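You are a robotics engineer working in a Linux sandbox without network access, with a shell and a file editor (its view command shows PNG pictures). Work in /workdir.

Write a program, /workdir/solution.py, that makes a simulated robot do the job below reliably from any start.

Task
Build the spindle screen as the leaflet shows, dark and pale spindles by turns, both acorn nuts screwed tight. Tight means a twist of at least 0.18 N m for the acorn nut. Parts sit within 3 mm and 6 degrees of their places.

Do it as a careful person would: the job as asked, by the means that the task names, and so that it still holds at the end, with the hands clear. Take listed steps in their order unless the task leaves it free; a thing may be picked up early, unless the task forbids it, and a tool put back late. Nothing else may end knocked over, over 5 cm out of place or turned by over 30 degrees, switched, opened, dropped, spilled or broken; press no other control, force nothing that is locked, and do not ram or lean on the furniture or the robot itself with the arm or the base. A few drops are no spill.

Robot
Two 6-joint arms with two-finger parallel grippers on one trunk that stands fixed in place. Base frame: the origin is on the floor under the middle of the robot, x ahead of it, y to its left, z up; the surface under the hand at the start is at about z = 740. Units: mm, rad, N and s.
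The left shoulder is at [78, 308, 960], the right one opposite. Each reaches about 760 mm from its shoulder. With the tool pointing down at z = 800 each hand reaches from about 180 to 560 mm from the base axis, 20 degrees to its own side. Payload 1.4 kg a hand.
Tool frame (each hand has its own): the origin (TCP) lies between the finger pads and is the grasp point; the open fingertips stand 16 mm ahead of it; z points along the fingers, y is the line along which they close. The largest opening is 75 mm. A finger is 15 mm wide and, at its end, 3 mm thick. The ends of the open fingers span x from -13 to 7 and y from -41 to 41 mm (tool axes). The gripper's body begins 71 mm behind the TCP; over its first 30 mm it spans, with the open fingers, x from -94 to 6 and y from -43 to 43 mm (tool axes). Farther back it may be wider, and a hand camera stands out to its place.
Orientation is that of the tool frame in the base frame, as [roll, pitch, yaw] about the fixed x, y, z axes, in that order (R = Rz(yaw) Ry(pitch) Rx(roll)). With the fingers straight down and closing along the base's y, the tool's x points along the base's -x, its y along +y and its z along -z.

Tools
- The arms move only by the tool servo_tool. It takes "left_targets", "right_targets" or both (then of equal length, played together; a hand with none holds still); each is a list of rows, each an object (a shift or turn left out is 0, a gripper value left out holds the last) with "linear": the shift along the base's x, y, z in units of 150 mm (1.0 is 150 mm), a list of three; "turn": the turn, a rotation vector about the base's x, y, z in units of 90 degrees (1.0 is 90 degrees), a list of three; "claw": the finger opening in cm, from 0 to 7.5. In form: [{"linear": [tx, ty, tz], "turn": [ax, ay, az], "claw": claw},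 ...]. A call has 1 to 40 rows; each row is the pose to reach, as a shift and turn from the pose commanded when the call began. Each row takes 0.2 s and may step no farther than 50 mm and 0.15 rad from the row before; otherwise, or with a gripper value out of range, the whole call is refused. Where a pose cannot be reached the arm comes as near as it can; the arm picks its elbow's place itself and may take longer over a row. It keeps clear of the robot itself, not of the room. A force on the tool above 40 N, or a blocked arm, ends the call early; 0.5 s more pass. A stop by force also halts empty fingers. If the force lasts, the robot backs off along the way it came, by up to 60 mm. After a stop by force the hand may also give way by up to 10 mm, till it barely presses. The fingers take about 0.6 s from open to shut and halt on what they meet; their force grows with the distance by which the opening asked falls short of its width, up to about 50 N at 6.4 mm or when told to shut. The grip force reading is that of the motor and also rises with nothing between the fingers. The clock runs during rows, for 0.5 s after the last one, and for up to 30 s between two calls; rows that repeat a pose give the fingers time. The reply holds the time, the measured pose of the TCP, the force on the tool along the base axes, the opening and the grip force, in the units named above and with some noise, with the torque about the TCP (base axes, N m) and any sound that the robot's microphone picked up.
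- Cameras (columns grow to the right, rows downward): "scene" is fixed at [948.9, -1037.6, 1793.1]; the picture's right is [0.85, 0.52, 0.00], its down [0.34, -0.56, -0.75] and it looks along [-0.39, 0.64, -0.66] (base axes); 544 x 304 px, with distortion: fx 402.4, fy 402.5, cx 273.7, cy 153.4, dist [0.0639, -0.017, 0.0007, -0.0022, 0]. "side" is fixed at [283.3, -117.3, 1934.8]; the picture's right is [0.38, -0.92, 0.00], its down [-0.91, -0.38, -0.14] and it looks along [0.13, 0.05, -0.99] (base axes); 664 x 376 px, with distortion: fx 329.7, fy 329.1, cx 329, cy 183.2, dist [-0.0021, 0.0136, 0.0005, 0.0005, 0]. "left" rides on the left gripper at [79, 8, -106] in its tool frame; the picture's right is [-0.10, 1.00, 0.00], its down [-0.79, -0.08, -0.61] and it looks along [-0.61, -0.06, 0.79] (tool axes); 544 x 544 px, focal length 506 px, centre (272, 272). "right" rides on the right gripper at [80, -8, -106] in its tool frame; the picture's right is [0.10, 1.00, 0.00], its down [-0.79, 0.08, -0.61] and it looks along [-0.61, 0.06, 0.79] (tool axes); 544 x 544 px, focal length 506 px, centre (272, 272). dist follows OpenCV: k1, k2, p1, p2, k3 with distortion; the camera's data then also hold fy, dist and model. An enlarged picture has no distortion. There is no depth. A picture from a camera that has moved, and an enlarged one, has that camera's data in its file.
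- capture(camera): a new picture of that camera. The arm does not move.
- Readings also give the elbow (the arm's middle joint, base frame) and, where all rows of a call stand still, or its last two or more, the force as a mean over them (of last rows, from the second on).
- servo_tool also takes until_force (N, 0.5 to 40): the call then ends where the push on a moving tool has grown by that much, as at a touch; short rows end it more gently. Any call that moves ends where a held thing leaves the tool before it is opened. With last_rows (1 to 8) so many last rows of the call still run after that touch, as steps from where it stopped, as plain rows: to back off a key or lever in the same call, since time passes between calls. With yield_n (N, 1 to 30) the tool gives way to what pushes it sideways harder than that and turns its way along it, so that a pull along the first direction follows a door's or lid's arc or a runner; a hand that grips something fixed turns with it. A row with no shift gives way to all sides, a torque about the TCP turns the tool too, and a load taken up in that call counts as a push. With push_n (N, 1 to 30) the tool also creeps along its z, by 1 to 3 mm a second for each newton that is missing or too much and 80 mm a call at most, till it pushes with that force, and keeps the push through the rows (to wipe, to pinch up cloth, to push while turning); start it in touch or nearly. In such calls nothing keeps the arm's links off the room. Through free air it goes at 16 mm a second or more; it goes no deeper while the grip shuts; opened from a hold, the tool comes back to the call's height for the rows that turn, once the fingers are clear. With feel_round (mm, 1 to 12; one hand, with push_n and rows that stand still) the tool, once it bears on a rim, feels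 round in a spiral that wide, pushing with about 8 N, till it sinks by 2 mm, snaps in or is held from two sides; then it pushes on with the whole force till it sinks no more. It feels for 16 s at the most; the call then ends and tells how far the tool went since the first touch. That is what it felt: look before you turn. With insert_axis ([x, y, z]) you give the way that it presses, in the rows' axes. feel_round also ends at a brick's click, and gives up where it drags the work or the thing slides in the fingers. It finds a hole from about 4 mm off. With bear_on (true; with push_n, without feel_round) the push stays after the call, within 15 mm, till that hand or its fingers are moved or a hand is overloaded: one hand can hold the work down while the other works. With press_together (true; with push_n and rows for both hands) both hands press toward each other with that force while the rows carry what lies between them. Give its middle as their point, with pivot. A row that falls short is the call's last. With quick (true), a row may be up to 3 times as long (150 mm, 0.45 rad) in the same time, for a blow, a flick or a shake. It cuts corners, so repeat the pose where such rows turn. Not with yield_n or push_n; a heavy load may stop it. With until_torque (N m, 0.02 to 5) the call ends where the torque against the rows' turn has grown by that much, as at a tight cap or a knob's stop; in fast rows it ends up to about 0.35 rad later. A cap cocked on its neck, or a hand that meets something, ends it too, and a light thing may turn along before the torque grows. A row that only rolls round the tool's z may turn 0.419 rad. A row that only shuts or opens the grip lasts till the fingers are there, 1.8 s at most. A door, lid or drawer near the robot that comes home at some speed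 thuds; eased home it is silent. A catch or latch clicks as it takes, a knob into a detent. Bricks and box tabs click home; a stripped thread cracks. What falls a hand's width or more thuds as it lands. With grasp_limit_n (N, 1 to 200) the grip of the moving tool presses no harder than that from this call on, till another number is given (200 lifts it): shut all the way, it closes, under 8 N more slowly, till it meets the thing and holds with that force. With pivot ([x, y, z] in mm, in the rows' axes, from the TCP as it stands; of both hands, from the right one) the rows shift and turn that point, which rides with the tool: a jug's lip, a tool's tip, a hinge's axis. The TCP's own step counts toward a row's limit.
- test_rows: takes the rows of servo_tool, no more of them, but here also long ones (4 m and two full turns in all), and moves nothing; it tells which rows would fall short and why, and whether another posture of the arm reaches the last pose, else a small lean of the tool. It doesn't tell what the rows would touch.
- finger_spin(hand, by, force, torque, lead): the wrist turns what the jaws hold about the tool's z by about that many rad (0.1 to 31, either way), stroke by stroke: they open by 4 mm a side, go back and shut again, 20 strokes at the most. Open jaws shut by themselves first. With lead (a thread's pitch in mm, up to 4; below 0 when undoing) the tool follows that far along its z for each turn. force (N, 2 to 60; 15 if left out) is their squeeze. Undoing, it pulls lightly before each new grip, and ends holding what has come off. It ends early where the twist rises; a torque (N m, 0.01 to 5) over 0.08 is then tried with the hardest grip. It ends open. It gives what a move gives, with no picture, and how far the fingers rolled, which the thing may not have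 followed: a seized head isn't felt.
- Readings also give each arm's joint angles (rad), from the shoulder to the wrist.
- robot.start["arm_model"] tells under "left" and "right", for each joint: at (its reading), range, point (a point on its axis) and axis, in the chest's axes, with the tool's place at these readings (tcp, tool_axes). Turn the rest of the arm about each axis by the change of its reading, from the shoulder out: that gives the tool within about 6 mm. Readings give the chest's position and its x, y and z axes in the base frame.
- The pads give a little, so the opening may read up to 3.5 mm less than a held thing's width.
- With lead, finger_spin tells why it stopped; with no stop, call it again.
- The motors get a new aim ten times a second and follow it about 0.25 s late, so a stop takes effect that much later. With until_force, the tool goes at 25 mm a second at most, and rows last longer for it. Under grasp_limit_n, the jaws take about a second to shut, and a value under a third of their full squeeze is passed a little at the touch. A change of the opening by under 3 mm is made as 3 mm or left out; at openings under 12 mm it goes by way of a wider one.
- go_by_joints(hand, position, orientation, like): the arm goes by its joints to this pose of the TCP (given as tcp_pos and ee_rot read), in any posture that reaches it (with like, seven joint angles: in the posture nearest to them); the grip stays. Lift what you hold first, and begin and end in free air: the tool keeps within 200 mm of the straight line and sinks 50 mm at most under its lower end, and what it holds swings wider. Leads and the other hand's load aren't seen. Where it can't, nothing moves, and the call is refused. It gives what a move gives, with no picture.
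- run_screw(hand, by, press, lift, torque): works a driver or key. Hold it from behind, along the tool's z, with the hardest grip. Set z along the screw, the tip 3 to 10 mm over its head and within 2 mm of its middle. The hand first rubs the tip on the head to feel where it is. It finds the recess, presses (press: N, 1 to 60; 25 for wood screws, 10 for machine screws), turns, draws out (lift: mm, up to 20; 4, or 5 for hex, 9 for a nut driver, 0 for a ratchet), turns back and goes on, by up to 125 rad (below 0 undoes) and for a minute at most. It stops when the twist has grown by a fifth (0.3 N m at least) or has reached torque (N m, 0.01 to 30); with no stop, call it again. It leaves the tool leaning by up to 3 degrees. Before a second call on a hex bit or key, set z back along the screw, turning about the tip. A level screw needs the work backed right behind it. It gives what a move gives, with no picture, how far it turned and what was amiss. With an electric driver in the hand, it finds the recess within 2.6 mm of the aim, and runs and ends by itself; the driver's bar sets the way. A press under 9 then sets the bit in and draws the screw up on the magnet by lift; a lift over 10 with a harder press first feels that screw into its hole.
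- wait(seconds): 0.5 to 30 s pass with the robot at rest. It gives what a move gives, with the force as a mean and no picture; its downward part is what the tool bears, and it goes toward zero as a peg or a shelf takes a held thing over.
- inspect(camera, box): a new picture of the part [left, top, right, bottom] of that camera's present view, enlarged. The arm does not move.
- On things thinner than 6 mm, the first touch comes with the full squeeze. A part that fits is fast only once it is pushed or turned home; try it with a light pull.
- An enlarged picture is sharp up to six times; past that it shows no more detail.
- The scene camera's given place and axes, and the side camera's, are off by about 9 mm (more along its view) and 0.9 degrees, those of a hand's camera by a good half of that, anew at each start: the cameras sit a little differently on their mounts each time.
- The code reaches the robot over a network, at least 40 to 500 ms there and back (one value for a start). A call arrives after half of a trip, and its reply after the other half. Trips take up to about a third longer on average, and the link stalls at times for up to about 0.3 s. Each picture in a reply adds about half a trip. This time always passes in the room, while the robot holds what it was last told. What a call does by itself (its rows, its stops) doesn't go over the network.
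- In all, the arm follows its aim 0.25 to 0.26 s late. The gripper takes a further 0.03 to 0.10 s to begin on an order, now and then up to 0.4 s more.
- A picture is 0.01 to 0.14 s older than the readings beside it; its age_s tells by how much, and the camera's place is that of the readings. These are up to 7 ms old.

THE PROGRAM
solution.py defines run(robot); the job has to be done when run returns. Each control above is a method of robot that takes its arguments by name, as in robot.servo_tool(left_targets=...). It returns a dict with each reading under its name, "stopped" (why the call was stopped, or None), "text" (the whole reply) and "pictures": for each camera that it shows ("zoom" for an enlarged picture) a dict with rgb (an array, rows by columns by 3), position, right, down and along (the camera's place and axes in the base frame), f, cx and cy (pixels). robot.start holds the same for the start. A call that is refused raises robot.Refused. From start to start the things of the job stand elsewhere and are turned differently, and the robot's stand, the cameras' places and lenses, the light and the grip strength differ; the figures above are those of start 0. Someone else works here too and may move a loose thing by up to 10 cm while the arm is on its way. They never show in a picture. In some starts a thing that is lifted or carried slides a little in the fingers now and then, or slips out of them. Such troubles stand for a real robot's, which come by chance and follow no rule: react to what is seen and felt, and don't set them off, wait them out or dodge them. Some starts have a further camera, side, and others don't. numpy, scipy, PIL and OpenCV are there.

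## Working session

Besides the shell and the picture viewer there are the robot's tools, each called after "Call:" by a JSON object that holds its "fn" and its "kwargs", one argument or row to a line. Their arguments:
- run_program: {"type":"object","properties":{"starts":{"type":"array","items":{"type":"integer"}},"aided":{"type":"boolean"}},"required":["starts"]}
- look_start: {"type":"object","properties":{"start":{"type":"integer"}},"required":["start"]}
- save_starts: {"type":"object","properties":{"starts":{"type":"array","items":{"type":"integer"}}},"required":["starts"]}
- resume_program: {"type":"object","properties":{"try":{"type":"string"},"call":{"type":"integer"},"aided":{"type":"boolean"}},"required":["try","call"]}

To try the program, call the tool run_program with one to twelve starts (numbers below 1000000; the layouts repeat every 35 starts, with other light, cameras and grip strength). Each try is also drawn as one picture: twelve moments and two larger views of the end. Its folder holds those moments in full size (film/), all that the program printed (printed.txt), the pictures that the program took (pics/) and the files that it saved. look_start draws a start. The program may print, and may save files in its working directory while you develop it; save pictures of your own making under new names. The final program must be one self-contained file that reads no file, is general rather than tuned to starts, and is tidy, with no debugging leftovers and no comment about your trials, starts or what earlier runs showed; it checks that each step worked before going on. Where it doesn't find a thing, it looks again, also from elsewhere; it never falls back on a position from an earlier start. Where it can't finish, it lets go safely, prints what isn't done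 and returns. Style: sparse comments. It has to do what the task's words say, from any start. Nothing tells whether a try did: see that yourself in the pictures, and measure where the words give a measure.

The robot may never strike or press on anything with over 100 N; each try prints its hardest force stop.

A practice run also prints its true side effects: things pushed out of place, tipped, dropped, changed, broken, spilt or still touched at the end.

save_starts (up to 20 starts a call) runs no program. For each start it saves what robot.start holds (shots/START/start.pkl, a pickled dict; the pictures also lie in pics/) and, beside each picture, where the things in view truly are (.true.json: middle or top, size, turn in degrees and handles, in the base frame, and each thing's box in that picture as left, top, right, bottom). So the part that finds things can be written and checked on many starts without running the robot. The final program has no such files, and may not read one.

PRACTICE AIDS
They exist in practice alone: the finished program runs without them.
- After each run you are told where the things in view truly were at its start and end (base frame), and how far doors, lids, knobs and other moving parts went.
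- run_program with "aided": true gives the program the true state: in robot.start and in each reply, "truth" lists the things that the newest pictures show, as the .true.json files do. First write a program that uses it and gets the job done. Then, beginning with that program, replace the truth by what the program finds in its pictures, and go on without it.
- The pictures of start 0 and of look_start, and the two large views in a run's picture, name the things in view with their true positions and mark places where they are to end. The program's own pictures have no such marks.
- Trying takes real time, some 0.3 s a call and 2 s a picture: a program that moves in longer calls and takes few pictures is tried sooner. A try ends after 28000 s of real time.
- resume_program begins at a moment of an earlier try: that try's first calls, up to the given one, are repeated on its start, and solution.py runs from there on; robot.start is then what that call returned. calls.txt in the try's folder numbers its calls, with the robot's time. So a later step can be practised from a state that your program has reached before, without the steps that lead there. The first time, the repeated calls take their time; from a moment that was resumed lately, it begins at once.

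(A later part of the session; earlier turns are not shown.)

```bash
cd /workdir; cat dev/src/4_world.py
```

```text
class World(Vision):
    """The kit's parts, and how pictures find and follow them."""

    STANDING = spread(40, 0.05, 0.03, 10)
    SEATED = spread(0.25, 0.3, 1.0, 0)

    def __init__(self, start):
        belief = Belief()
        arms = [Arm(belief, name, start) for name in ("left", "right")]
        self.cameras = {name: Frame(belief, None, camera_pose(picture), spread(8, 14, 0.8, 0.8))
                        for name, picture in start["pictures"].items() if name in ("scene", "side")}
        self.plinth, self.pierced, self.inlaid = make_plinth(belief), make_rail(belief, False), make_rail(belief, True)
        self.racks = {shade: make_rack(belief, shade) for shade in SPINDLE_HALF}
        self.nuts = [make_nut(belief) for _ in range(2)]
        self.loose = [self.plinth, self.inlaid, self.pierced, *self.racks.values(), *self.nuts]
        self.spindles = []
        for (shade, rack), (x, y) in itertools.product(self.racks.items(), SLOTS):
            self.spindles.append(make_spindle(belief, shade))
            self.spindles[-1].put(rack, pose((x, y, PIN)), self.SEATED)
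        super().__init__(belief, arms, self.loose + self.spindles)
        self.bare = np.zeros(Grid.SHAPE, bool)

    def riders(self, body):
        return [other for other in self.bodies if other.parent is body and other.known]

    def family(self, body):
        return [body] + [kin for rider in self.riders(body) for kin in self.family(rider)]

    def pooled(self, match, body):
        """The match of a body together with all that stands on it, and how many points that rests on."""
        rows = np.array([match[kin] for kin in self.family(body) if kin in match] + [(0, 1e-6)])
        return np.average(rows[:, 0], weights=np.minimum(rows[:, 1], 60)), rows[:, 1].sum()

    def calibrate_camera(self, arm, view):
        """Places a hand's camera by the fingers that it sees."""
        hulls = [Hull((FINGER + (0, arm.opening / 2, 0)) * (1, side, 1), FINGER_EDGES) for side in (1, -1)]
        fingers = Body(self.belief, "fingers", hulls)
        fingers.put(arm, pose(), np.zeros(6))
        saved = self.belief.save()
        if self.fit(view, [fingers], screened=False)[0].get(fingers, (0,))[0] < self.GOOD:
            self.belief.restore(saved)
            return False
        return True

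    def study(self, view):
        """Updates the belief from a picture. Gives, for each body in view, whether it was there."""
        belief = self.belief
        for body in self.bodies:
            if body.present():
                body.loosen(spread(0.05, 0, 0, 0.02) if body.parent is None else
                            spread(0.15, 0.15, 0.2, 0.1) if body.parent in self.arms else spread(0.02, 0.02, 0.1, 0))
        saved = belief.save()
        match, surprise = self.fit(view, self.bodies)
        poor = [body for body, (merit, _) in match.items() if merit < self.GOOD]
        if not poor and surprise < 45:
            return dict.fromkeys(match, True)
        belief.restore(saved)
        if surprise >= 45:
            for body in match:
                body.loosen(spread(3, 0, 0, 0.7) if body.parent is None else
                            spread(1.5, 1.5, 2, 1) if body.parent in self.arms else spread(0.2, 1, 1.5, 0))
            if view.camera.parent is not None:
                view.camera.parent.loosen(2 * Arm.WANDER)
        gone = [body for body in self.loose + self.spindles if body.parent is None and body.known
                and self.pooled(match, body)[0] < self.GOOD and self.pooled(match, body)[1] > 1]
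        rest = [body for body in match if body not in poor and body.root() not in gone]
        there = dict.fromkeys(match, False)
        there.update(self.verdicts(self.fit(view, rest)[0]))
        for body in gone:
            if self.pooled(match, body)[1] >= 12:
                there.update(self.refit(view, body, spread(4, 0, 0, 1.2)) or self.find(view, body, body.T))
        for body in poor:
            if body.parent is None:
                there[body] |= body not in gone
            elif not there[body] and (body.root() not in gone or there.get(body.root())):
                there.update(self.refit(view, body, spread(4, 5, 8, 3) if body.parent in self.arms else spread(0.3, 3, 2, 0)))
        for rack in self.racks.values():
            seen = [there[spindle] for spindle in self.riders(rack) if spindle in there]
            if there.get(rack) and len(seen) > 2 and np.mean(seen) < 0.5:
                there.update(self.find(view, rack, rack.T))
        return there

    def verdicts(self, match):
        return {body: merit >= self.GOOD for body, (merit, _) in match.items()}

    def refit(self, view, body, sd):
        saved = self.belief.save()
        body.loosen(sd)
        match = self.fit(view, self.family(body))[0]
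        if self.pooled(match, body)[0] >= self.GOOD + 0.15:
            return {**self.verdicts(match), body: True}
        self.belief.restore(saved)
        return {}

    def table_top(self, colours=None):
        """The table's outline, as far as it has been seen."""
        bare = np.uint8(self.bare if colours is None else self.bare | colours["table"])
        _, labels, stats, _ = cv2.connectedComponentsWithStats(cv2.morphologyEx(bare, cv2.MORPH_OPEN, np.ones((15, 15))))
        area = np.r_[0, stats[1:, cv2.CC_STAT_AREA]]
        cells = np.argwhere((area > 0.15 * area.max())[labels])
        return Grid.fill(np.zeros(Grid.SHAPE, np.uint8), cells) > 0 if len(cells) else bare > 0

    def find(self, view, body, near=None):
        """Looks for a standing body, anywhere or around its last place. Gives what was then matched."""
        saved, best = self.belief.save(), (self.GOOD + 0.08, None, {})
        body.known = False
        colours = self.colours(view)
        merit, T, sd = self.search(view, colours, body, self.table_top(colours), near)
        is_rack = body in self.racks.values()
        if is_rack and merit > 0.6 and near is None and all(len(self.riders(rack)) == 7 for rack in self.racks.values()):
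            body = self.racks[self.shade_at(view, colours, T)]
        if merit > (0.6 if near is None else 0.45) and sd[0] < 15 and not body.known:
            for turn in (0, np.pi) if is_rack or self.riders(body) else (0,):
                self.belief.restore(saved)
                body.put(None, T @ flat(0, 0, turn, 0), self.STANDING)
                B = np.linalg.solve(body.own_twists(), body.twists() - view.camera.twists())[[0, 1, 5]]
                start = self.belief.posterior(B.T / sd ** 2 @ B)
                match = self.fit(view, self.family(body), start)[0]
                if body in match and match[body][0] >= self.GOOD:
                    worth = 0.5 * match[body][0] + 0.5 * np.mean([m for m, _ in match.values()])
                    worth += 0.03 * np.cos(yaw_of(body.T) - yaw_of(saved[1][self.belief.frames.index(body)]["T"]))
                    if worth > best[0]:
                        best = worth, self.belief.save(), self.verdicts(match)
        self.belief.restore(best[1] or saved)
        return best[2]

    def shade_at(self, view, colours, T):
        """A rack with dark spindles shows patches of dark brown."""
        cells = Grid.cover([apply(T, corners((-95, -47, 0), (95, 47, 0)))])
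        level = view.tints(Grid.points(self.LEVEL))[2]
        dark = colours["red"] & (level < 0.6 * np.median(level[cells & colours["yellow"]]))
        return "dark" if dark[cells].mean() > 0.05 else "pale"

    def explore(self, view):
        """Studies a picture, and searches all of it for the parts that are still missing."""
        there = self.study(view)
        for body in self.loose + list(self.racks.values()):
            if not body.known:
                there.update(self.find(view, body))
        self.bare |= self.colours(view)["table"]
        return there
```

```bash
cd /workdir; cat dev/src/5_motion.py; cat dev/wrap.py; cat dev/build.sh; cat solution.py
```

```text
# ---------------------------------------------------------------- moving and looking

def gaps(poses, balls, parts, cloud, walls):
    """For each pose, the least gap from its balls and solid parts to a cloud of balls and to solid walls."""
    distance, nearest = cKDTree(cloud[:, :3]).query(balls[..., :3], 3)
    gap = (np.min([(distance - cloud[nearest, 3]).min(-1)] + [wall.distance(balls[..., :3]) for wall in walls], 0)
           - balls[..., 3]).min(1)
    for T, solid in parts:
        X = apply(poses @ T, solid.points)
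        gap = np.min([gap] + [wall.distance(X).min(1) for wall in walls], 0)
        lo, hi = X.min(1), X.max(1)
        near = cloud[((cloud[:, :3] > lo.min(0) - 80) & (cloud[:, :3] < hi.max(0) + 80)).all(1)]
        pad = near[:, 3:] + 30
        k, j = np.nonzero(((near[:, :3] + pad > lo[:, None]) & (near[:, :3] - pad < hi[:, None])).all(2))
        if len(k):
            back = inv(poses @ T)[k]
            local = np.einsum("nab,nb->na", back[:, :3, :3], near[j, :3]) + back[:, :3, 3]
            np.minimum.at(gap, k, solid.distance(local) - near[j, 3])
    return gap


class Motion(World):
    """Moves that keep clear of what the world holds, and pictures that keep it up to date."""

    def __init__(self, robot):
        super().__init__(robot.start)
        self.robot = robot
        self.sizes = {name: np.array(picture["rgb"].shape[1::-1]) for name, picture in robot.start["pictures"].items()}
        self.wide = {name: View(name, robot.start["pictures"][name], camera) for name, camera in self.cameras.items()}

    def other(self, arm):
        return self.arms[arm is self.arms[0]]

    def call(self, control, **arguments):
        reply = getattr(self.robot, control)(**arguments)
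        for arm in self.arms:
            arm.note(reply)
        return reply

    def send(self, commands, claw=None, **options):
        """Plays commanded poses, one a row. Gives whether they all ran."""
        count = max(len(poses) for poses in commands.values())
        for first in range(0, count, 24):
            rows, last = {}, {}
            for arm, poses in commands.items():
                poses = [poses[min(k, len(poses) - 1)] for k in range(first, min(first + 24, count))]
                changes = [difference(arm.command, T) for T in poses]
                rows[arm.name + "_targets"] = [{"linear": list(c[:3] / 150), "turn": list(c[3:] / (np.pi / 2)),
                                                **({} if claw is None else {"claw": claw / 10})} for c in changes]
                last[arm] = poses[-1]
            reply = self.call("servo_tool", **rows, **options)
            halted = bool(reply["stopped"]) or "short by" in reply["text"]
            for arm in commands:
                arm.command = arm.reading if halted else last[arm]
            self.check_holds()
            if halted:
                return False
        return True

    def check_holds(self):
        for arm in self.arms:
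            if arm.held and arm.opening < 4:
                body, arm.held = arm.held, None
                self.forget(body)
                raise Trouble(f"the {body.name} slipped out of the fingers")

    def forget(self, body):
        body.place(None, body.world(), np.zeros(6))
        body.known = False

    def follow(self, paths, claw=None, step=22.0, free=True, **options):
        """Takes tools through true poses, in step. In free air, notes how far they rest from their commands."""
        commands = {arm: [arm.command] for arm in paths}
        for stage in zip(*paths.values()):
            goals = {arm: shifted(arm.reading_for(T), arm.lag) for arm, T in zip(paths, stage)}
            count = int(max(way(commands[arm][-1], T) for arm, T in goals.items()) / step) + 1
            for arm, T in goals.items():
                commands[arm] += between(commands[arm][-1], T, count)
        done = self.send({arm: poses[claw is None:] + poses[-1:] for arm, poses in commands.items()}, claw, **options)
        for arm in paths if done and free else ():
            arm.lag = difference(arm.reading, arm.command)
        return done

    def nudge(self, arm, shift, step=8.0, **options):
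        poses = line(arm.command, pose(shift) @ arm.command, step)
        return self.send({arm: poses + poses[-1:]}, **options)

    def claw(self, arms, opening, **options):
        self.send({arm: [arm.command] * 2 for arm in arms}, opening, **options)

    def steer(self, goals, point=(0, 0, 0), turn=(0, 0, 0), drop=False, **options):
        """Takes up part of the way to true poses; with friction in the joints, all of it would overshoot."""
        commands = {}
        for arm, goal in goals.items():
            T = arm.world()
            lever = T[:3, :3] @ point
            shift = (apply(goal, point) - apply(T, point)) * (0.6, 0.6, 1 if drop else 0.7)
            spin = difference(T, goal)[3:] * turn
            poses = line(arm.command, shifted(arm.command, np.r_[shift - np.cross(spin, lever), spin]), 9)
            commands[arm] = poses + poses[-1:]
        return self.send(commands, **options)

    def settle(self, arm, goal, within=1.2, tries=5):
        for k in range(tries):
            off = difference(arm.world(), goal)
            askew = norm(off[3:]) > 1.2 * DEG
            if norm(off[:3]) < within and not askew or not self.steer({arm: goal}, turn=0.6 * askew):
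                break
        return norm(difference(arm.world(), goal)[:3])

    def obstacles(self, arm, ignore=(), alone=False):
        clouds = [body.cloud() + (0, 0, 0, 10 * isinstance(body.parent, Arm)) for body in self.bodies
                  if body.present() and body.parent is not arm and body not in ignore]
        for body, height in [(self.plinth, ROD_TOP)] + [(rack, 90) for rack in self.racks.values()]:
            if not body.known:
                clouds.append(np.array([(x, y, TABLE + height - 25, 25) for x in range(330, 700, 30) for y in range(-570, 571, 30)]))
        if not alone:
            clouds.append(self.other(arm).cloud() + (0, 0, 0, 8))
        return np.vstack(clouds + [ROBOT_EDGES])

    def room(self, arm, poses, cloud, opening=None, load=None, floor=0.0):
        """For each tool pose, the least gap to anything and how far inside the arm's reach it lies."""
        poses = np.asarray(poses)
        reach, links = arm.reach(poses)
        hand = [(pose(), solid) for solid in (arm.fingers if opening is None else fingers_at(opening)) + [PALM]]
        carried = [(load.T, solid) for solid in load.solids] if load else []
        gap = gaps(poses, np.concatenate([links[:, 3:], arm.hand_balls(poses)], 1), hand + carried, cloud,
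                   ROBOT + [Box((-2000, -2000, 0), (2000, 2000, TABLE + floor))])
        # The robot keeps a margin to its own body, going by its readings.
        near = poses[:, 0, 3] < 370
        if near.any():
            read = arm.reading_for(poses[near])
            gap[near] = np.minimum(gap[near], gaps(read, arm.hand_balls(read), hand, ROBOT_EDGES, ROBOT) - 9)
        return np.minimum(gap, 25), reach

    def route(self, arm, goal, ignore=(), wanted=14.0):
        """A clear path: straight out from the start, through joint space, straight in to the goal."""
        start, cloud = arm.world(), self.obstacles(arm, ignore)
        (first, last), (start_reach, goal_reach) = self.room(arm, [start, goal], cloud, load=arm.held)
        least_reach = min(3, start_reach - 1, goal_reach - 1)

        def clear(path):
            if not path:
                return True
            gap, reach = self.room(arm, path, cloud, load=arm.held)
            p = np.array(path)[:, :3, 3]
            need = np.minimum(first + 0.12 * norm(p - start[:3, 3], axis=1),
                              last + 0.12 * norm(p - goal[:3, 3], axis=1))
            return (gap >= np.minimum(wanted, need - 2)).all() and (reach >= least_reach).all()

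        def doors(T):
            ways = [raised(T, 25), backed(T, 45), raised(T, 60), backed(raised(T, 25), 70), raised(T, 110), backed(T, 130)]
            return [[T]] + [[T] + path for way in ways if clear(path := line(T, way, 12))]

        exits, entries = doors(start), doors(goal)
        pairs = sorted(itertools.product(exits, entries), key=lambda pair: len(pair[0]) + len(pair[1]))
        for k in range(len(pairs) + 150):
            out, back = pairs[k] if k < len(pairs) else pairs[self.random.integers(len(pairs))]
            postures = [arm.posture(out[-1]), arm.posture(back[-1])]
            if k >= len(pairs):
                via = np.average(postures, 0, self.random.uniform(0.1, 1, 2))
                via += self.random.normal((0, -0.2, -0.15, 0.1, 0, 0), (0.3, 0.25, 0.25, 0.3, 0.2, 0.3))
                postures.insert(1, np.clip(via, LOWEST + 0.1, HIGHEST - 0.1))
            middle = [T for a, b in zip(postures, postures[1:]) for T in arm.sweep(a, b)]
            if clear(middle[::3]) and clear(middle):
                return out[1:] + out[1:][-1:] + middle + back[:0:-1] + back[:1]
        return None

    def travel(self, arm, goal, ignore=(), opening=None):
        """Goes to a pose. The fingers narrow before the way, and widen after it."""
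        if opening is not None and opening < arm.opening - 3:
            self.claw([arm], opening)
        path = self.route(arm, goal, ignore)
        if path is None and not self.is_parked(self.other(arm)) and not self.other(arm).held:
            self.park(self.other(arm))
            path = self.route(arm, goal, ignore)
        path = path or self.route(arm, goal, ignore, 7.0)
        if path is None:
            raise Trouble(f"no clear way for the {arm.name} arm")
        if not self.follow({arm: path}):
            raise Trouble(f"the {arm.name} arm was stopped on its way")
        if opening is not None and opening > arm.opening + 3:
            self.claw([arm], opening)

    @staticmethod
    def rest_pose(arm):
        return tool_pose((200, arm.side * 560, 1000), arm.side * 1.1, 0.2)

    def is_parked(self, arm):
        return norm(difference(arm.world(), self.rest_pose(arm))[:3]) < 60

    def park(self, arm):
        if not self.is_parked(arm):
            path = self.route(arm, self.rest_pose(arm)) or self.route(arm, self.rest_pose(arm), wanted=5.0)
            if path is None or not self.follow({arm: path}):
                raise Trouble(f"the {arm.name} arm can't get clear")

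    def snap(self, arm):
        picture = self.robot.capture(camera=arm.name)["pictures"][arm.name]
        arm.read(camera_pose(picture) @ inv(arm.mount))
        return View(arm.name, picture, arm.camera)

    def zoom(self, name, points):
        u = self.wide[name].project(np.array(points, float))[0]
        lo, hi = np.clip(u.min(0), 0, self.sizes[name] - 20), np.clip(u.max(0), 20, self.sizes[name])
        picture = self.robot.inspect(camera=name, box=[int(v) for v in (*lo, *hi)])["pictures"]["zoom"]
        return View(name, picture, self.cameras[name])

    def look(self, arm):
        view = self.snap(arm)
        return self.study(view) if all(body.known for body in self.bodies) else self.explore(view)

    def viewpoint(self, arm, point, distance, turn=0.0, slope=50.0, alone=False):
        """A tool pose whose camera sees the point, from about that far, that way round and that steeply."""
        ray = np.array([-np.sin(30 * DEG), 0, np.cos(30 * DEG)])
        poses, costs = [], []
        for far, swing, lean in itertools.product((1, 1.2, 1.45, 1.8, 2.3), range(-100, 101, 20), range(-20, 51, 10)):
            T = tool_pose((0, 0, 0), arm.bearing(point) + swing * DEG, lean * DEG)
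            T[:3, 3] = point - T[:3, :3] @ (far * distance * ray + arm.mount[:3, 3])
            poses.append(T)
            costs.append(3 * np.log(far) + abs(swing - turn) / 40 + abs(60 - lean - slope) / 25)
        poses, costs = np.array(poses), np.array(costs)
        k = arm.reach(poses)[0] > 12
        k &= ~ROBOT[0].hides(apply(poses, arm.mount[None, :3, 3])[:, 0], point)
        gap = self.room(arm, poses[k], self.obstacles(arm, alone=alone), 75, arm.held)[0] if k.any() else [0]
        return poses[k][np.argmin(costs[k] + 100 * (gap < 22))] if max(gap) >= 22 else None

    def look_at(self, arm, point, distance=260.0, turn=0.0, slope=50.0):
        T = None if arm.held else self.viewpoint(arm, point, distance, turn, slope, alone=not self.other(arm).held)
        if T is None:
            return {}
        if self.room(arm, [T], self.obstacles(arm), 75)[0][0] < 20:
            self.park(self.other(arm))
        self.travel(arm, T, opening=75)
        return self.look(arm)
"""dev wrapper: logging, overlays, checkpoints"""
import sys,os,copy,traceback,io; sys.path.insert(0,'/workdir/dev')
from util import *
import main as M
class Rec:
    def __init__(s,robot): s.r=robot; s.start=robot.start; s.Refused=robot.Refused; s.n=0; s.t=0; s.truth=None
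    def __getattr__(s,name):
        f=getattr(s.r,name)
        def g(**k):
            s.n+=1; r=f(**k); s.t=r.get('time',s.t); s.truth=r.get('truth') or s.truth
            if r.get('stopped') or 'short by' in r['text'] or name not in('servo_tool','capture','inspect','test_rows'): note('!!',name,r.get('stopped'),[l for l in r['text'].split('\n') if not l.startswith(('left_','right_','chest','time'))])
            elif any(x in r['text'] for x in('thud','click','crack','sound','heard')): note('SOUND',[l for l in r['text'].split('\n') if not l.startswith(('left_','right_','chest','time'))])
            return r
        return g
REC=None; LOG=None; T0=time.time(); NP=[0]
def fmt(v):
    if isinstance(v,(float,np.floating)): return '%.2f'%v
    if isinstance(v,np.ndarray) and v.shape==(6,): return '%s %s'%(v[:3].round(1),np.degrees(v[3:]).round(1))
    if isinstance(v,np.ndarray): return str(v.round(1))
    if isinstance(v,Body): return v.name
    return str(v)
def note(*a):
    line='[%d %.0fs] '%(REC.n if REC else 0,REC.t if REC else 0)+' '.join(fmt(v) for v in a)
    if LOG: LOG.write(line+'\n'); LOG.flush()
    else: print(line)
M.note=note
def dump(w,path,extra=None):
    r=w.robot; w.robot=None; wide=w.wide
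    try: pickle.dump((w,extra),open(path,'wb'))
    finally: w.robot=r
def slim(view):
    return dict(name=view.name,png=cv2.imencode('.png',view.rgb)[1],f=view.f,cx=view.centre[0],cy=view.centre[1])
def load(path):
    w,p=pickle.load(open(path,'rb'))
    if isinstance(p,dict) and 'png' in p:
        cam=w.cameras[p['name']] if p['name'] in w.cameras else w.arms[p['name']=='right'].camera
        return w,View(p['name'],{**p,'rgb':cv2.imdecode(p['png'],1)},cam)
    return w,p
def instrument(keep=True):
    os.makedirs('ov',exist_ok=True); depth=[0]
    def wrapm(name):
        f=getattr(World,name)
        def g(w,view,*a,**k):
            if depth[0]: return f(w,view,*a,**k)
            NP[0]+=1; n=NP[0]; t=time.process_time()
            if keep: dump(w,'ov/%03d.pkl'%n,slim(view))
            C=view.camera.world(); depth[0]=1
            try: th=f(w,view,*a,**k)
            finally: depth[0]=0
            d=difference(C,view.camera.world())
            note('  pic',n,view.name,name,'%.1fs'%(time.process_time()-t),'jump %.1f %.1f'%(np.linalg.norm(d[:3]),np.degrees(np.linalg.norm(d[3:]))),'n',len(th),'bad',[b.name for b in th if not th[b]])
            cv2.imwrite('ov/%03d.jpg'%n,overlay(w,view,th,text='%d %s'%(n,view.name))[...,::-1],[1,88])
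            return th
        setattr(World,name,g)
    wrapm('study'); wrapm('explore')
def begin(robot,keep=True,resume=None):
    global REC,LOG
    REC=Rec(robot); LOG=open('log.txt','w'); instrument(keep)
    if resume:
        w,n=pickle.load(open(resume,'rb')); w.robot=REC; REC.n=n
        for a in w.arms: a.note(robot.start)
    else: w=M.Builder(REC)
    return w
def checkpoint(w,name):
    dump(w,'ck_%s.pkl'%name,REC.n); note('CHECKPOINT',name,REC.n)
def guarded(f):
    try: f()
    except Exception: note('CRASH',traceback.format_exc()); print(traceback.format_exc()[-600:])
    note('END real %.0fs cpu %.0fs'%(time.time()-T0,time.process_time()))
#!/bin/sh
cat /workdir/dev/src/*.py > /workdir/dev/main.py
import sys; sys.path.insert(0,'/workdir/dev')
from wrap import *
import main as M
def run(robot):
    w=begin(robot,resume='/workdir/runs/017_start41/ck_nut.pkl')
    def job():
        arm=w.arms[0]; hl=w.arms[1]; nut=arm.held; x=max((-168,168),key=lambda x:w.plinth.at(x,0,0)[1])
        r=[]; old=w.call
        def call(*aa,**kk):
            rr=old(*aa,**kk); r.append(rr); return rr
        seat=pose((x,0,ROD_TOP)); goal=w.aim(arm,w.plinth.world()@seat,arm.world())
        idle=arm.force[2]
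        for _ in range(14):
            w.nudge(arm,-2.5*UP); note('push',*w.miss(arm,goal),arm.force)
            if arm.force[2]-idle>5: break
        w.nudge(arm,2*UP)
        def rel():
            nut.loosen(spread(0.2,2,0.2,0)); th=w.look(hl); note('   nut',th.get(nut),(inv(w.plinth.world())@nut.world())[:3,3].round(2).tolist(),np.degrees(tilt_of(nut.world())))
        w.claw([arm],40); arm.held=None; nut.put(w.plinth,pose((x,0,201)),spread(0.2,1,0.2,0)); rel()
        def G(h,lean=0): return tool_pose(np.r_[w.plinth.at(x,0,0)[:2],nut.at()[2]+21],h,lean)
        b=arm.bearing(nut.at()); lean=10*DEG
        head=lambda: b+wrap(yaw_of(arm.world())+np.pi-b)
        w.follow({arm:[G(head(),lean)]})
        hi,lo=b+90*DEG,b-90*DEG
        def turn(a,c,**k):
            w.call=call
            ok=w.follow({arm:[G(h,lean) for h in np.linspace(a,c,int(abs(a-c)/0.11)+2)[1:]]},step=26,free=False,**k); del w.call
            note('turn',ok,np.degrees(head()-b),np.degrees(c-b),arm.force,r[-1]['left_moment'],r[-1]['left_gripper_force'],arm.opening,difference(G(c,lean),arm.world()))
            return ok
        for k in range(16):
            turn(head(),b); rel(); turn(b,hi); w.settle(arm,G(hi,lean))
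            w.claw([arm],0,grasp_limit_n=15)
            ok=turn(hi,b+45*DEG,until_torque=0.12) and turn(b+45*DEG,b,until_torque=0.12) and turn(b,b-45*DEG,until_torque=0.12) and turn(b-45*DEG,lo,until_torque=0.12)
            w.claw([arm],40)
            if not ok: break
        for grip in (8,15,25,200):
            turn(head(),b); rel(); turn(b,hi); w.settle(arm,G(hi,lean)); w.claw([arm],0,grasp_limit_n=grip); note('GRIP',grip)
            for a in np.arange(0,60,5)*DEG: turn(hi-a,hi-a-5*DEG)
            w.claw([arm],40)
        turn(head(),b); rel()
    guarded(job)
```

```bash
cd /workdir; sed -n 1,360p dev/src/6_job.py
```

```text
# ---------------------------------------------------------------- taking and placing

class Grips:
    """The ways to hold one kind of part: tool poses in its frame, with a cost for each."""

    def __init__(self, width, turns, ways, tilts=(0,)):
        self.width, self.opening = width, width + 16
        self.turns = np.array([flat(0, 0, 2 * np.pi * k / turns, 0) for k in range(turns)])
        ways = [(tool_pose(at, 0, lean * DEG), tilt, cost) for at, lean, cost in ways for tilt in tilts]
        self.costs = np.array([cost + abs(tilt) / 6 for _, tilt, cost in ways])
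        # A part that is approached askew turns square to the pads as they shut.
        self.square = np.array([T for T, _, _ in ways])
        self.poses = np.array([shifted(T, np.array([0, 0, abs(tilt) / 5, tilt * DEG, 0, 0])) for T, tilt, _ in ways])


RAIL_WAYS = [((x, 0, 21), lean, abs(x) / 20 + abs(lean - 10) / 25) for x in range(-63, 64, 21) for lean in range(-20, 51, 10)]
SPINDLE_GRIPS = Grips(15, 24, [((0, 0, z), lean, abs(lean - 25) / 30 + (z - 44) / 15)
                               for z in (44, 58) for lean in range(-30, 61, 10)])
ROD_GRIPS = Grips(10, 24, [((0, 0, z), lean, abs(lean - 40) / 15 + (z - 130) / 40)
                           for z in (130, 145, 160, 175) for lean in range(10, 61, 10)])
GRIPS = {"dark spindle": SPINDLE_GRIPS, "pale spindle": SPINDLE_GRIPS,
         "nut": Grips(27, 24, [((0, 0, 21), lean, abs(lean - 10) / 20) for lean in range(-40, 51, 10)]),
         "pierced rail": Grips(26, 2, RAIL_WAYS, (-20, -10, 0, 10, 20)),
         "inlaid rail": Grips(34, 2, RAIL_WAYS, (-20, -10, 0, 10, 20))}


def is_rail(body):
    return "rail" in body.name


class Handling(Motion):
    """Takes parts up, and sets them down or into their seats."""

    failures = 0

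    def worth(self, arm, poses, opening, ignore=(), rises=(0, 25), sight=None):
        """How freely the hand can work at these poses; not at all below zero."""
        shape, poses = poses.shape[:-2], poses.reshape(-1, 4, 4)
        worth = np.min([arm.reach(raised(poses, rise))[0] for rise in rises], 0) / 3
        cloud = self.obstacles(arm, ignore, alone=True)
        for rise in rises:
            k = worth > 0
            if k.any():
                worth[k] = np.minimum(worth[k], 2 * self.room(arm, raised(poses[k], rise), cloud, opening, floor=-3)[0] - 3)
        worth = np.minimum(worth, 10) * (1 - 0.07 * np.abs(arm.posture(poses)[:, 5]))
        if sight is not None:
            eyes = apply(raised(poses, 30), arm.mount[None, :3, 3])[:, 0]
            worth *= np.where(ROBOT[0].hides(eyes, sight - (12, 0, 0)), 0.05, 1)
        return (worth * self.random.uniform(1 - 0.3 * min(self.failures, 2), 1, len(worth))).reshape(shape)

    def plan(self, bodies, site, rises=(0, 25)):
        """The arm, part and tool pose that best bring one of these parts to the site, if any can."""
        grips, best, choice = GRIPS[bodies[0].name], -99, None
        for arm in self.arms:
            there = self.worth(arm, site @ grips.turns @ grips.square[:, None], grips.opening, bodies[:1] * (len(bodies) == 1), rises).max(1)
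            useful = np.flatnonzero(there > 0)
            for body in bodies if len(useful) and not arm.held else ():
                sources = body.world() @ grips.turns @ grips.poses[useful, None]
                here = self.worth(arm, sources, grips.opening, [body], sight=body.at(0, 0, 15))
                least = np.minimum(here, there[useful, None])
                merit = np.where(least > 0, least + 0.1 * (here + there[useful, None]) - grips.costs[useful, None], -99)
                if merit.max() > best:
                    best, choice = merit.max(), (arm, body, sources.reshape(-1, 4, 4)[merit.argmax()])
        note("plan", bodies[0], best, choice and (choice[0].name, (inv(choice[1].world()) @ choice[2])[:3, 2:].T.ravel().round(2).tolist()))
        return choice

    def target(self, arm, site, rises=(0, 25)):
        """The best tool pose that has the held part at the site."""
        grips = GRIPS[arm.held.name]
        poses = site @ grips.turns @ inv(arm.held.T)
        worth = self.worth(arm, poses, grips.opening, rises=rises)
        return poses[worth.argmax()] if worth.max() > -3 else None

    def door(self, arm, T, ignore, opening):
        """A pose from which the hand can slide straight to T."""
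        doors = [backed(raised(T, 15), 35), raised(T, 45), backed(T, 45), T @ pose((35, 0, -25)), raised(T, 25), backed(T, 25)]
        cloud, merits = self.obstacles(arm, ignore, alone=True), []
        for k, door in enumerate(doors):
            gap, reach = self.room(arm, line(T, door, 8), cloud, opening, floor=-3)
            merits.append(min(gap.min(), reach.min() / 2, 8) + 0.1 * min(gap[-1], 14) - 0.3 * k)
        return doors[np.argmax(merits)]

    def make_way(self, arm, stance):
        if self.room(arm, [stance, raised(stance, 60)], self.other(arm).cloud() + (0, 0, 0, 50), floor=-99)[0].min() < 20:
            self.park(self.other(arm))

    def close_in(self, arm, body, stance, opening, ignore):
        """Brings the fingers to a pose on a part, looking twice on the way."""
        known_at, door = body.world(), self.door(arm, stance, ignore, opening)
        self.travel(arm, door, opening=opening)
        for share in (0.6, 1):
            there = self.look(arm)
            change = body.world() @ inv(known_at)
            goal = change @ stance if is_rail(body) else pose(apply(change, stance[:3, 3]), stance[:3, :3])
            note("seen", there.get(body), body.doubt(arm, (0, 0, 20)), difference(stance, goal))
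            if way(stance, goal) > 15:
                raise Trouble(f"the {body.name} has been moved")
            if not there.get(body, self.failures) and self.failures < 3:
                raise Trouble(f"the {body.name} is not where it was", body)
            if not self.follow({arm: [shifted(goal, (1 - share) * difference(stance, door))]}, step=10):
                raise Trouble(f"the hand was stopped at the {body.name}", body)
        off = self.settle(arm, goal)
        note("settled", off, difference(arm.world(), goal))
        if off > 5:
            raise Trouble(f"the hand does not get to the {body.name}", body)

    def take(self, arm, body, stance):
        grips, root = GRIPS[body.name], body.root()
        self.make_way(arm, stance)
        self.close_in(arm, body, stance, grips.opening, [body])
        self.claw([arm], 0, grasp_limit_n=200)
        note("opening", arm.opening, arm.force)
        if abs(arm.opening - grips.width) > 4.5:
            self.claw([arm], grips.opening)
            raise Trouble(f"the fingers missed the {body.name}", body)
        arm.held = body
        body.attach(arm)
        self.centre_in_fingers(body)
        if root is not body:
            self.jostle(root)
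        self.look(arm)
        start = arm.world()
        for rise in (6, 13, 24):
            self.steer({arm: raised(start, rise)}, body.T[:3, 3], drop=True)
        note("lifted", difference(start, arm.world()), arm.force, arm.opening)

    @staticmethod
    def jostle(body):
        body.root().loosen(spread(0.7, 0, 0, 0.25))

    def centre_in_fingers(self, body):
        """Shut fingers bring a part midway between their pads and square to them."""
        T = body.T
        if is_rail(body):
            R = rot(np.cross(T[:3, 1] * np.sign(T[1, 1]), (0, 1, 0)))
        else:
            R = rot(np.cross(T[:3, 2], T[:3, 2] * (1, 0, 1)))
        body.T = pose((R @ T[:3, 3]) * (1, 0, 1), R @ T[:3, :3])
        body.loosen(spread(0.4, 0.5, 0.7, 0.3) * (1 + 10 * norm(rotvec(R))))

    def aim(self, arm, site, tool):
        """The tool pose, near the given one, that has the held part at the site."""
        T = tool @ arm.held.T
        if is_rail(arm.held):
            R = site[:3, :3] @ rot(np.pi * UP * (site[:3, 0] @ T[:3, 0] < 0))
        else:
            axis = np.cross(T[:3, 2], site[:3, 2])
            R = rot(unit(axis) * np.arctan2(norm(axis), T[:3, 2] @ site[:3, 2])) @ T[:3, :3]
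        return pose(site[:3, 3], R) @ inv(arm.held.T)

    def miss(self, arm, goal):
        """How far the held part's foot or ends are beside and above where the goal has them."""
        points = apply(arm.held.T, [(x, 0, 0) for x in ((-ROD_X, ROD_X) if is_rail(arm.held) else (0,))])
        off = apply(arm.world(), points) - apply(goal, points)
        return norm(off[:, :2], axis=1).max(), off[:, 2].mean()

    def descend(self, arm, goal, height, level=False):
        turn = 0.6 if level else 0.5 * is_rail(arm.held) * (np.abs(arm.held.world()[:3, 1]) + UP)
        self.steer({arm: raised(goal, height)}, arm.held.T[:3, 3], turn, drop=True)
        note("   down", height, *self.miss(arm, goal), arm.force)

    def let_go(self, arm, holder, place, sd):
        body, arm.held = arm.held, None
        body.put(holder, place, sd)
        self.claw([arm], GRIPS[body.name].opening)
        self.follow({arm: [self.door(arm, arm.world(), [body], arm.opening)]}, step=10)

    def set_down(self, arm, site, stance):
        body = arm.held
        self.make_way(arm, stance)
        self.travel(arm, raised(stance, 26))
        self.look(arm)
        goal = self.aim(arm, site, stance)
        for height in (18, 9):
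            self.descend(arm, goal, height, level=True)
        idle = arm.force[2]
        for _ in range(8):
            if self.miss(arm, goal)[1] > -2 and arm.force[2] - idle < 5:
                self.nudge(arm, -3.5 * UP)
        note("set down", *self.miss(arm, goal), arm.force)
        self.let_go(arm, None, flat(*body.at()[:2], yaw_of(body.world())), spread(2, 0.05, 0.03, 0.7))
        if not self.look(arm).get(body):
            raise Trouble(f"the {body.name} is not where it was put", body)

    def watch(self, arm, holder, turns):
        """Looks at the held part and at what it goes into; the other hand looks, too, where the part hides that."""
        body, helper = arm.held, self.other(arm)
        before = body.T
        looks = [self.look(arm)]
        for turn in turns if "spindle" not in body.name else ():
            ends = [body.at(x, 0, -15) for x in ((-ROD_X, ROD_X) if is_rail(body) else (0,))]
            looks.append(self.look_at(helper, max(ends, key=lambda p: p[1] * helper.side), 200, turn * helper.side, 25))
        note("in hand", difference(before, body.T), "doubt", body.doubt(holder, (ROD_X * is_rail(body), 0, 0)))
        if turns and not any(there.get(kin) for there in looks for kin in self.family(holder.root())):
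            raise Trouble(f"the {holder.name} is not where it was", holder.root())
        if not any(there.get(body) for there in looks):
            raise Trouble(f"the {body.name} has moved in the fingers", body)

    def insert(self, arm, holder, seat, stance, mouth):
        """Lowers the held part into its seat, which it enters at the height of the mouth. Gives the height left."""
        body = arm.held

        def goal():
            return self.aim(arm, holder.world() @ seat, stance)

        aside, height = self.miss(arm, goal())
        if is_rail(body) and aside < 4 and height < mouth:
            return self.press_home(arm, goal(), height, arm.force[2])
        self.make_way(arm, stance)
        self.travel(arm, raised(goal(), mouth + 19))
        for attempt in range(5):
            self.watch(arm, holder, (-60, 10) if attempt == 0 else (-50 + 20 * attempt,))
            if way(arm.world(), raised(goal(), mouth + 19)) > 40:
                raise Trouble(f"the {holder.name} has been moved")
            for _ in range(2):
                if norm(difference(arm.world(), goal())[3:]) > 1.2 * DEG or self.miss(arm, goal())[0] > 4:
                    self.descend(arm, goal(), mouth + 19, level=True)
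            self.descend(arm, goal(), mouth + 13)
            self.descend(arm, goal(), mouth + 8)
            self.watch(arm, holder, ())
            self.descend(arm, goal(), mouth + 3)
            aside, height = self.miss(arm, goal())
            if aside < (1.6 if is_rail(body) else 1.3):
                idle, inside = arm.force[2], mouth - min(4.5, mouth / 2)
                for _ in range(12):
                    if height > inside and arm.force[2] - idle < 4.5:
                        self.nudge(arm, np.r_[0, 0, -4 if height > mouth + 1 else -2.5])
                        height = self.miss(arm, goal())[1]
                        note("   push", *self.miss(arm, goal()), arm.force)
                if height <= inside:
                    return self.press_home(arm, goal(), height, idle)
                note("MISSED")
                self.jostle(holder)
            self.descend(arm, goal(), mouth + 19)
        raise Trouble(f"the {body.name} does not go in")

    def press_home(self, arm, goal, height, idle):
        """Pushes an entered part down; where it catches on a ledge, shakes it from side to side."""
        shakes = 0
        for _ in range(45):
            caught = arm.force[2] - idle > 7
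            if height < -1 or caught and (height < 2 or shakes == 4):
                break
            if caught:
                shakes += 1
                ways = [rot(k * 45 * DEG * UP) @ (sign * (2.5 + 0.7 * shakes), 0, 1) for k in (0, 2, 1, 3) for sign in (1, -1)]
                self.send({arm: [pose(shift) @ arm.command for shift in ways for _ in range(2)] + [arm.command] * 2})
                note("   SHAKE", *self.miss(arm, goal), arm.force)
            elif height > 34:
                self.descend(arm, goal, max(height - 12, 28))
            else:
                self.nudge(arm, -4 * UP)
                note("   home", *self.miss(arm, goal), arm.force)
            height = self.miss(arm, goal)[1]
        self.nudge(arm, 3 * UP)
        return height


# ---------------------------------------------------------------- making room

class Arranging(Handling):
    """Brings the plinth to where both hands can work on it, and the loose parts out of its way."""

    @staticmethod
    def footprint(body, poses):
        return Grid.cover(apply(T, body.points) for T in poses)

    def free_table(self, bodies, keep_out=False):
        """For each cell, how far it is from these bodies and from the table's edge."""
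        taken = Grid.cover(apply(body.world(), body.points) for body in bodies if body.present())
        return np.minimum(Grid.distance(taken | keep_out), Grid.distance(~self.table_top()) + 8)

    @staticmethod
    def gap_at(free, body, poses):
        x, y = body.points[:, :2].max(0)
        rim = [(a, b, 0) for a in np.linspace(-x, x, int(x / 8) + 2) for b in np.linspace(-y, y, int(y / 12) + 2)]
        return Grid.read(free, apply(np.array(poses), rim)).min(1)

    def stow(self, body, keep_out=False):
        """Puts a rail or a nut down where it is out of the way and easy to take up."""
        free = self.free_table([other for other in self.loose if other is not body and other.parent is None], keep_out)
        here, holder = body.world(), next((arm for arm in self.arms if arm.held is body), None)
        yaws = yaw_of(here) + wrap(np.arange(60, 121, 6) * DEG - yaw_of(here), np.pi) if is_rail(body) else [0]
        sites = np.array([flat(x, y, yaw) for x in range(240, 490, 8) for y in range(-460, 461, 20) for yaw in yaws])
        gap, (x, y) = self.gap_at(free, body, sites), sites[:, :2, 3].T
        cost = (np.hypot(x - here[0, 3], y - here[1, 3]) / 150 + np.maximum(36 - gap, 0) / 6 + np.maximum(270 - x, 0) / 30
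                + (np.abs(y) / 200 + 3 * np.abs(sites[:, 0, 0]) if is_rail(body) else 0) + 99 * (gap < 18))
        for _ in range(12):
            k = cost.argmin()
            if cost[k] > 90:
                break
            cost += 3 * (np.hypot(x - x[k], y - y[k]) < 60)
            if not holder and (choice := self.plan([body], sites[k])):
                self.take(*choice)
                holder = choice[0]
            if holder and (stance := self.target(holder, sites[k])) is not None:
                note("STOW", body, sites[k][:2, 3], np.degrees(yaw_of(sites[k])), gap[k])
                return self.set_down(holder, sites[k], stance)
        raise Trouble(f"there is no place for the {body.name}")

    def draw_out(self, rail):
        """Drags a rail from under the robot's platform with a fingertip."""
        out = rail.world()[:3, 1] * np.sign(rail.world()[0, 1])
        spot, pull = rail.at(0, 0, RAIL_HEIGHT) - 6 * out, (245 - rail.at()[0]) * out
        poses = np.array([pose(spot + 5 * UP, rot(np.cross(UP, out) * tilt * DEG)) @ tool_pose((0, 0, 0), yaw_of(rail.world()) + turn, lean * DEG)
                          @ pose((0, 0, -16)) for tilt in (15, 25, 35, 45) for turn in (0, np.pi) for lean in (-15, 0, 15)])
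        worth = np.array([self.worth(arm, poses, 0, [rail]) for arm in self.arms]) - np.repeat([0, 0.5, 1, 1.5], 6)
        side, k = np.unravel_index(worth.argmax(), worth.shape)
        arm = self.arms[side]
        note("DRAW", arm.name, k, worth.max())
        self.make_way(arm, poses[k])
        self.close_in(arm, rail, poses[k], 0, [])
        idle = arm.force[2]
        for _ in range(6):
            if arm.force[2] - idle < 5:
                self.nudge(arm, -2.5 * UP)
                note("   press", arm.force)
        self.follow({arm: line(arm.world(), pose(pull - 4 * UP) @ arm.world(), 6)}, free=False)
        note("   drawn", arm.force)
        self.follow({arm: [raised(arm.world(), 40)]}, 50)
        if not self.confirm(rail):
            raise Trouble("the rail is not where it was drawn to", rail)
        note("   now", rail.at(), np.degrees(yaw_of(rail.T)))

    def strain(self, sites):
        """By how many mm these places of the plinth are too far for comfort."""
        sites, limits = np.array(sites), []
        for arm in self.arms:
            rods, holes = (norm(apply(sites, [(-x, 0, 0), (x, 0, 0)])[..., :2] - arm.foot[:2, 3], axis=2) for x in (ROD_X, HOLES[-1]))
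            limits += [rods.min(1) - 440, holes.max(1) - 625]
        return np.max(limits + [sites[:, 0, 3] - 462, 200 * np.abs(sites[:, 0, 0]) - 70], 0)

    def rod_stance(self, arm, x, path):
        """A grip on a rod that serves all along the plinth's path."""
        grips = pose((x, 0, 0)) @ ROD_GRIPS.turns @ ROD_GRIPS.poses[:, None]
        worth = self.worth(arm, path[0] @ grips, 32)
        for T in (path[len(path) // 2], path[-1]):
            worth[worth > 0] = np.minimum(worth[worth > 0], self.worth(arm, T @ grips[worth > 0], 32, self.family(self.plinth)))
            if worth.max() <= 0:
                return None
        return grips.reshape(-1, 4, 4)[np.where(worth > 0, worth - ROD_GRIPS.costs[:, None], -99).argmax()]

    def best_path(self, paths, costs, rods):
        """The cheapest of the plinth's paths that keeps off the racks and that the hands can follow."""
        fixed = self.free_table(self.racks.values())
        movable = [self.free_table([body]) for body in self.loose[1:] if body.parent is None and body not in self.racks.values()]
        least = min(10, self.gap_at(fixed, self.plinth, paths[0][:1])[0] - 3)
        for k, path in enumerate(paths):
            gap = self.gap_at(fixed, self.plinth, path)
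            costs[k] += (max(40 - gap[-1], 0) * 2 + 999 * (gap.min() < least)
                         + sum(12 * (self.gap_at(free, self.plinth, path[-1:])[0] < 28) for free in movable))
        for _ in range(10):
            k = np.argmin(costs)
            if costs[k] < 900:
                holds = {arm: self.rod_stance(arm, x, paths[k]) for arm, x in rods(k).items()}
                if all(grip is not None for grip in holds.values()):
                    return paths[k], holds
                costs += 40 * np.array([way(path[-1], paths[k][-1]) < 50 for path in paths])
        return None
```

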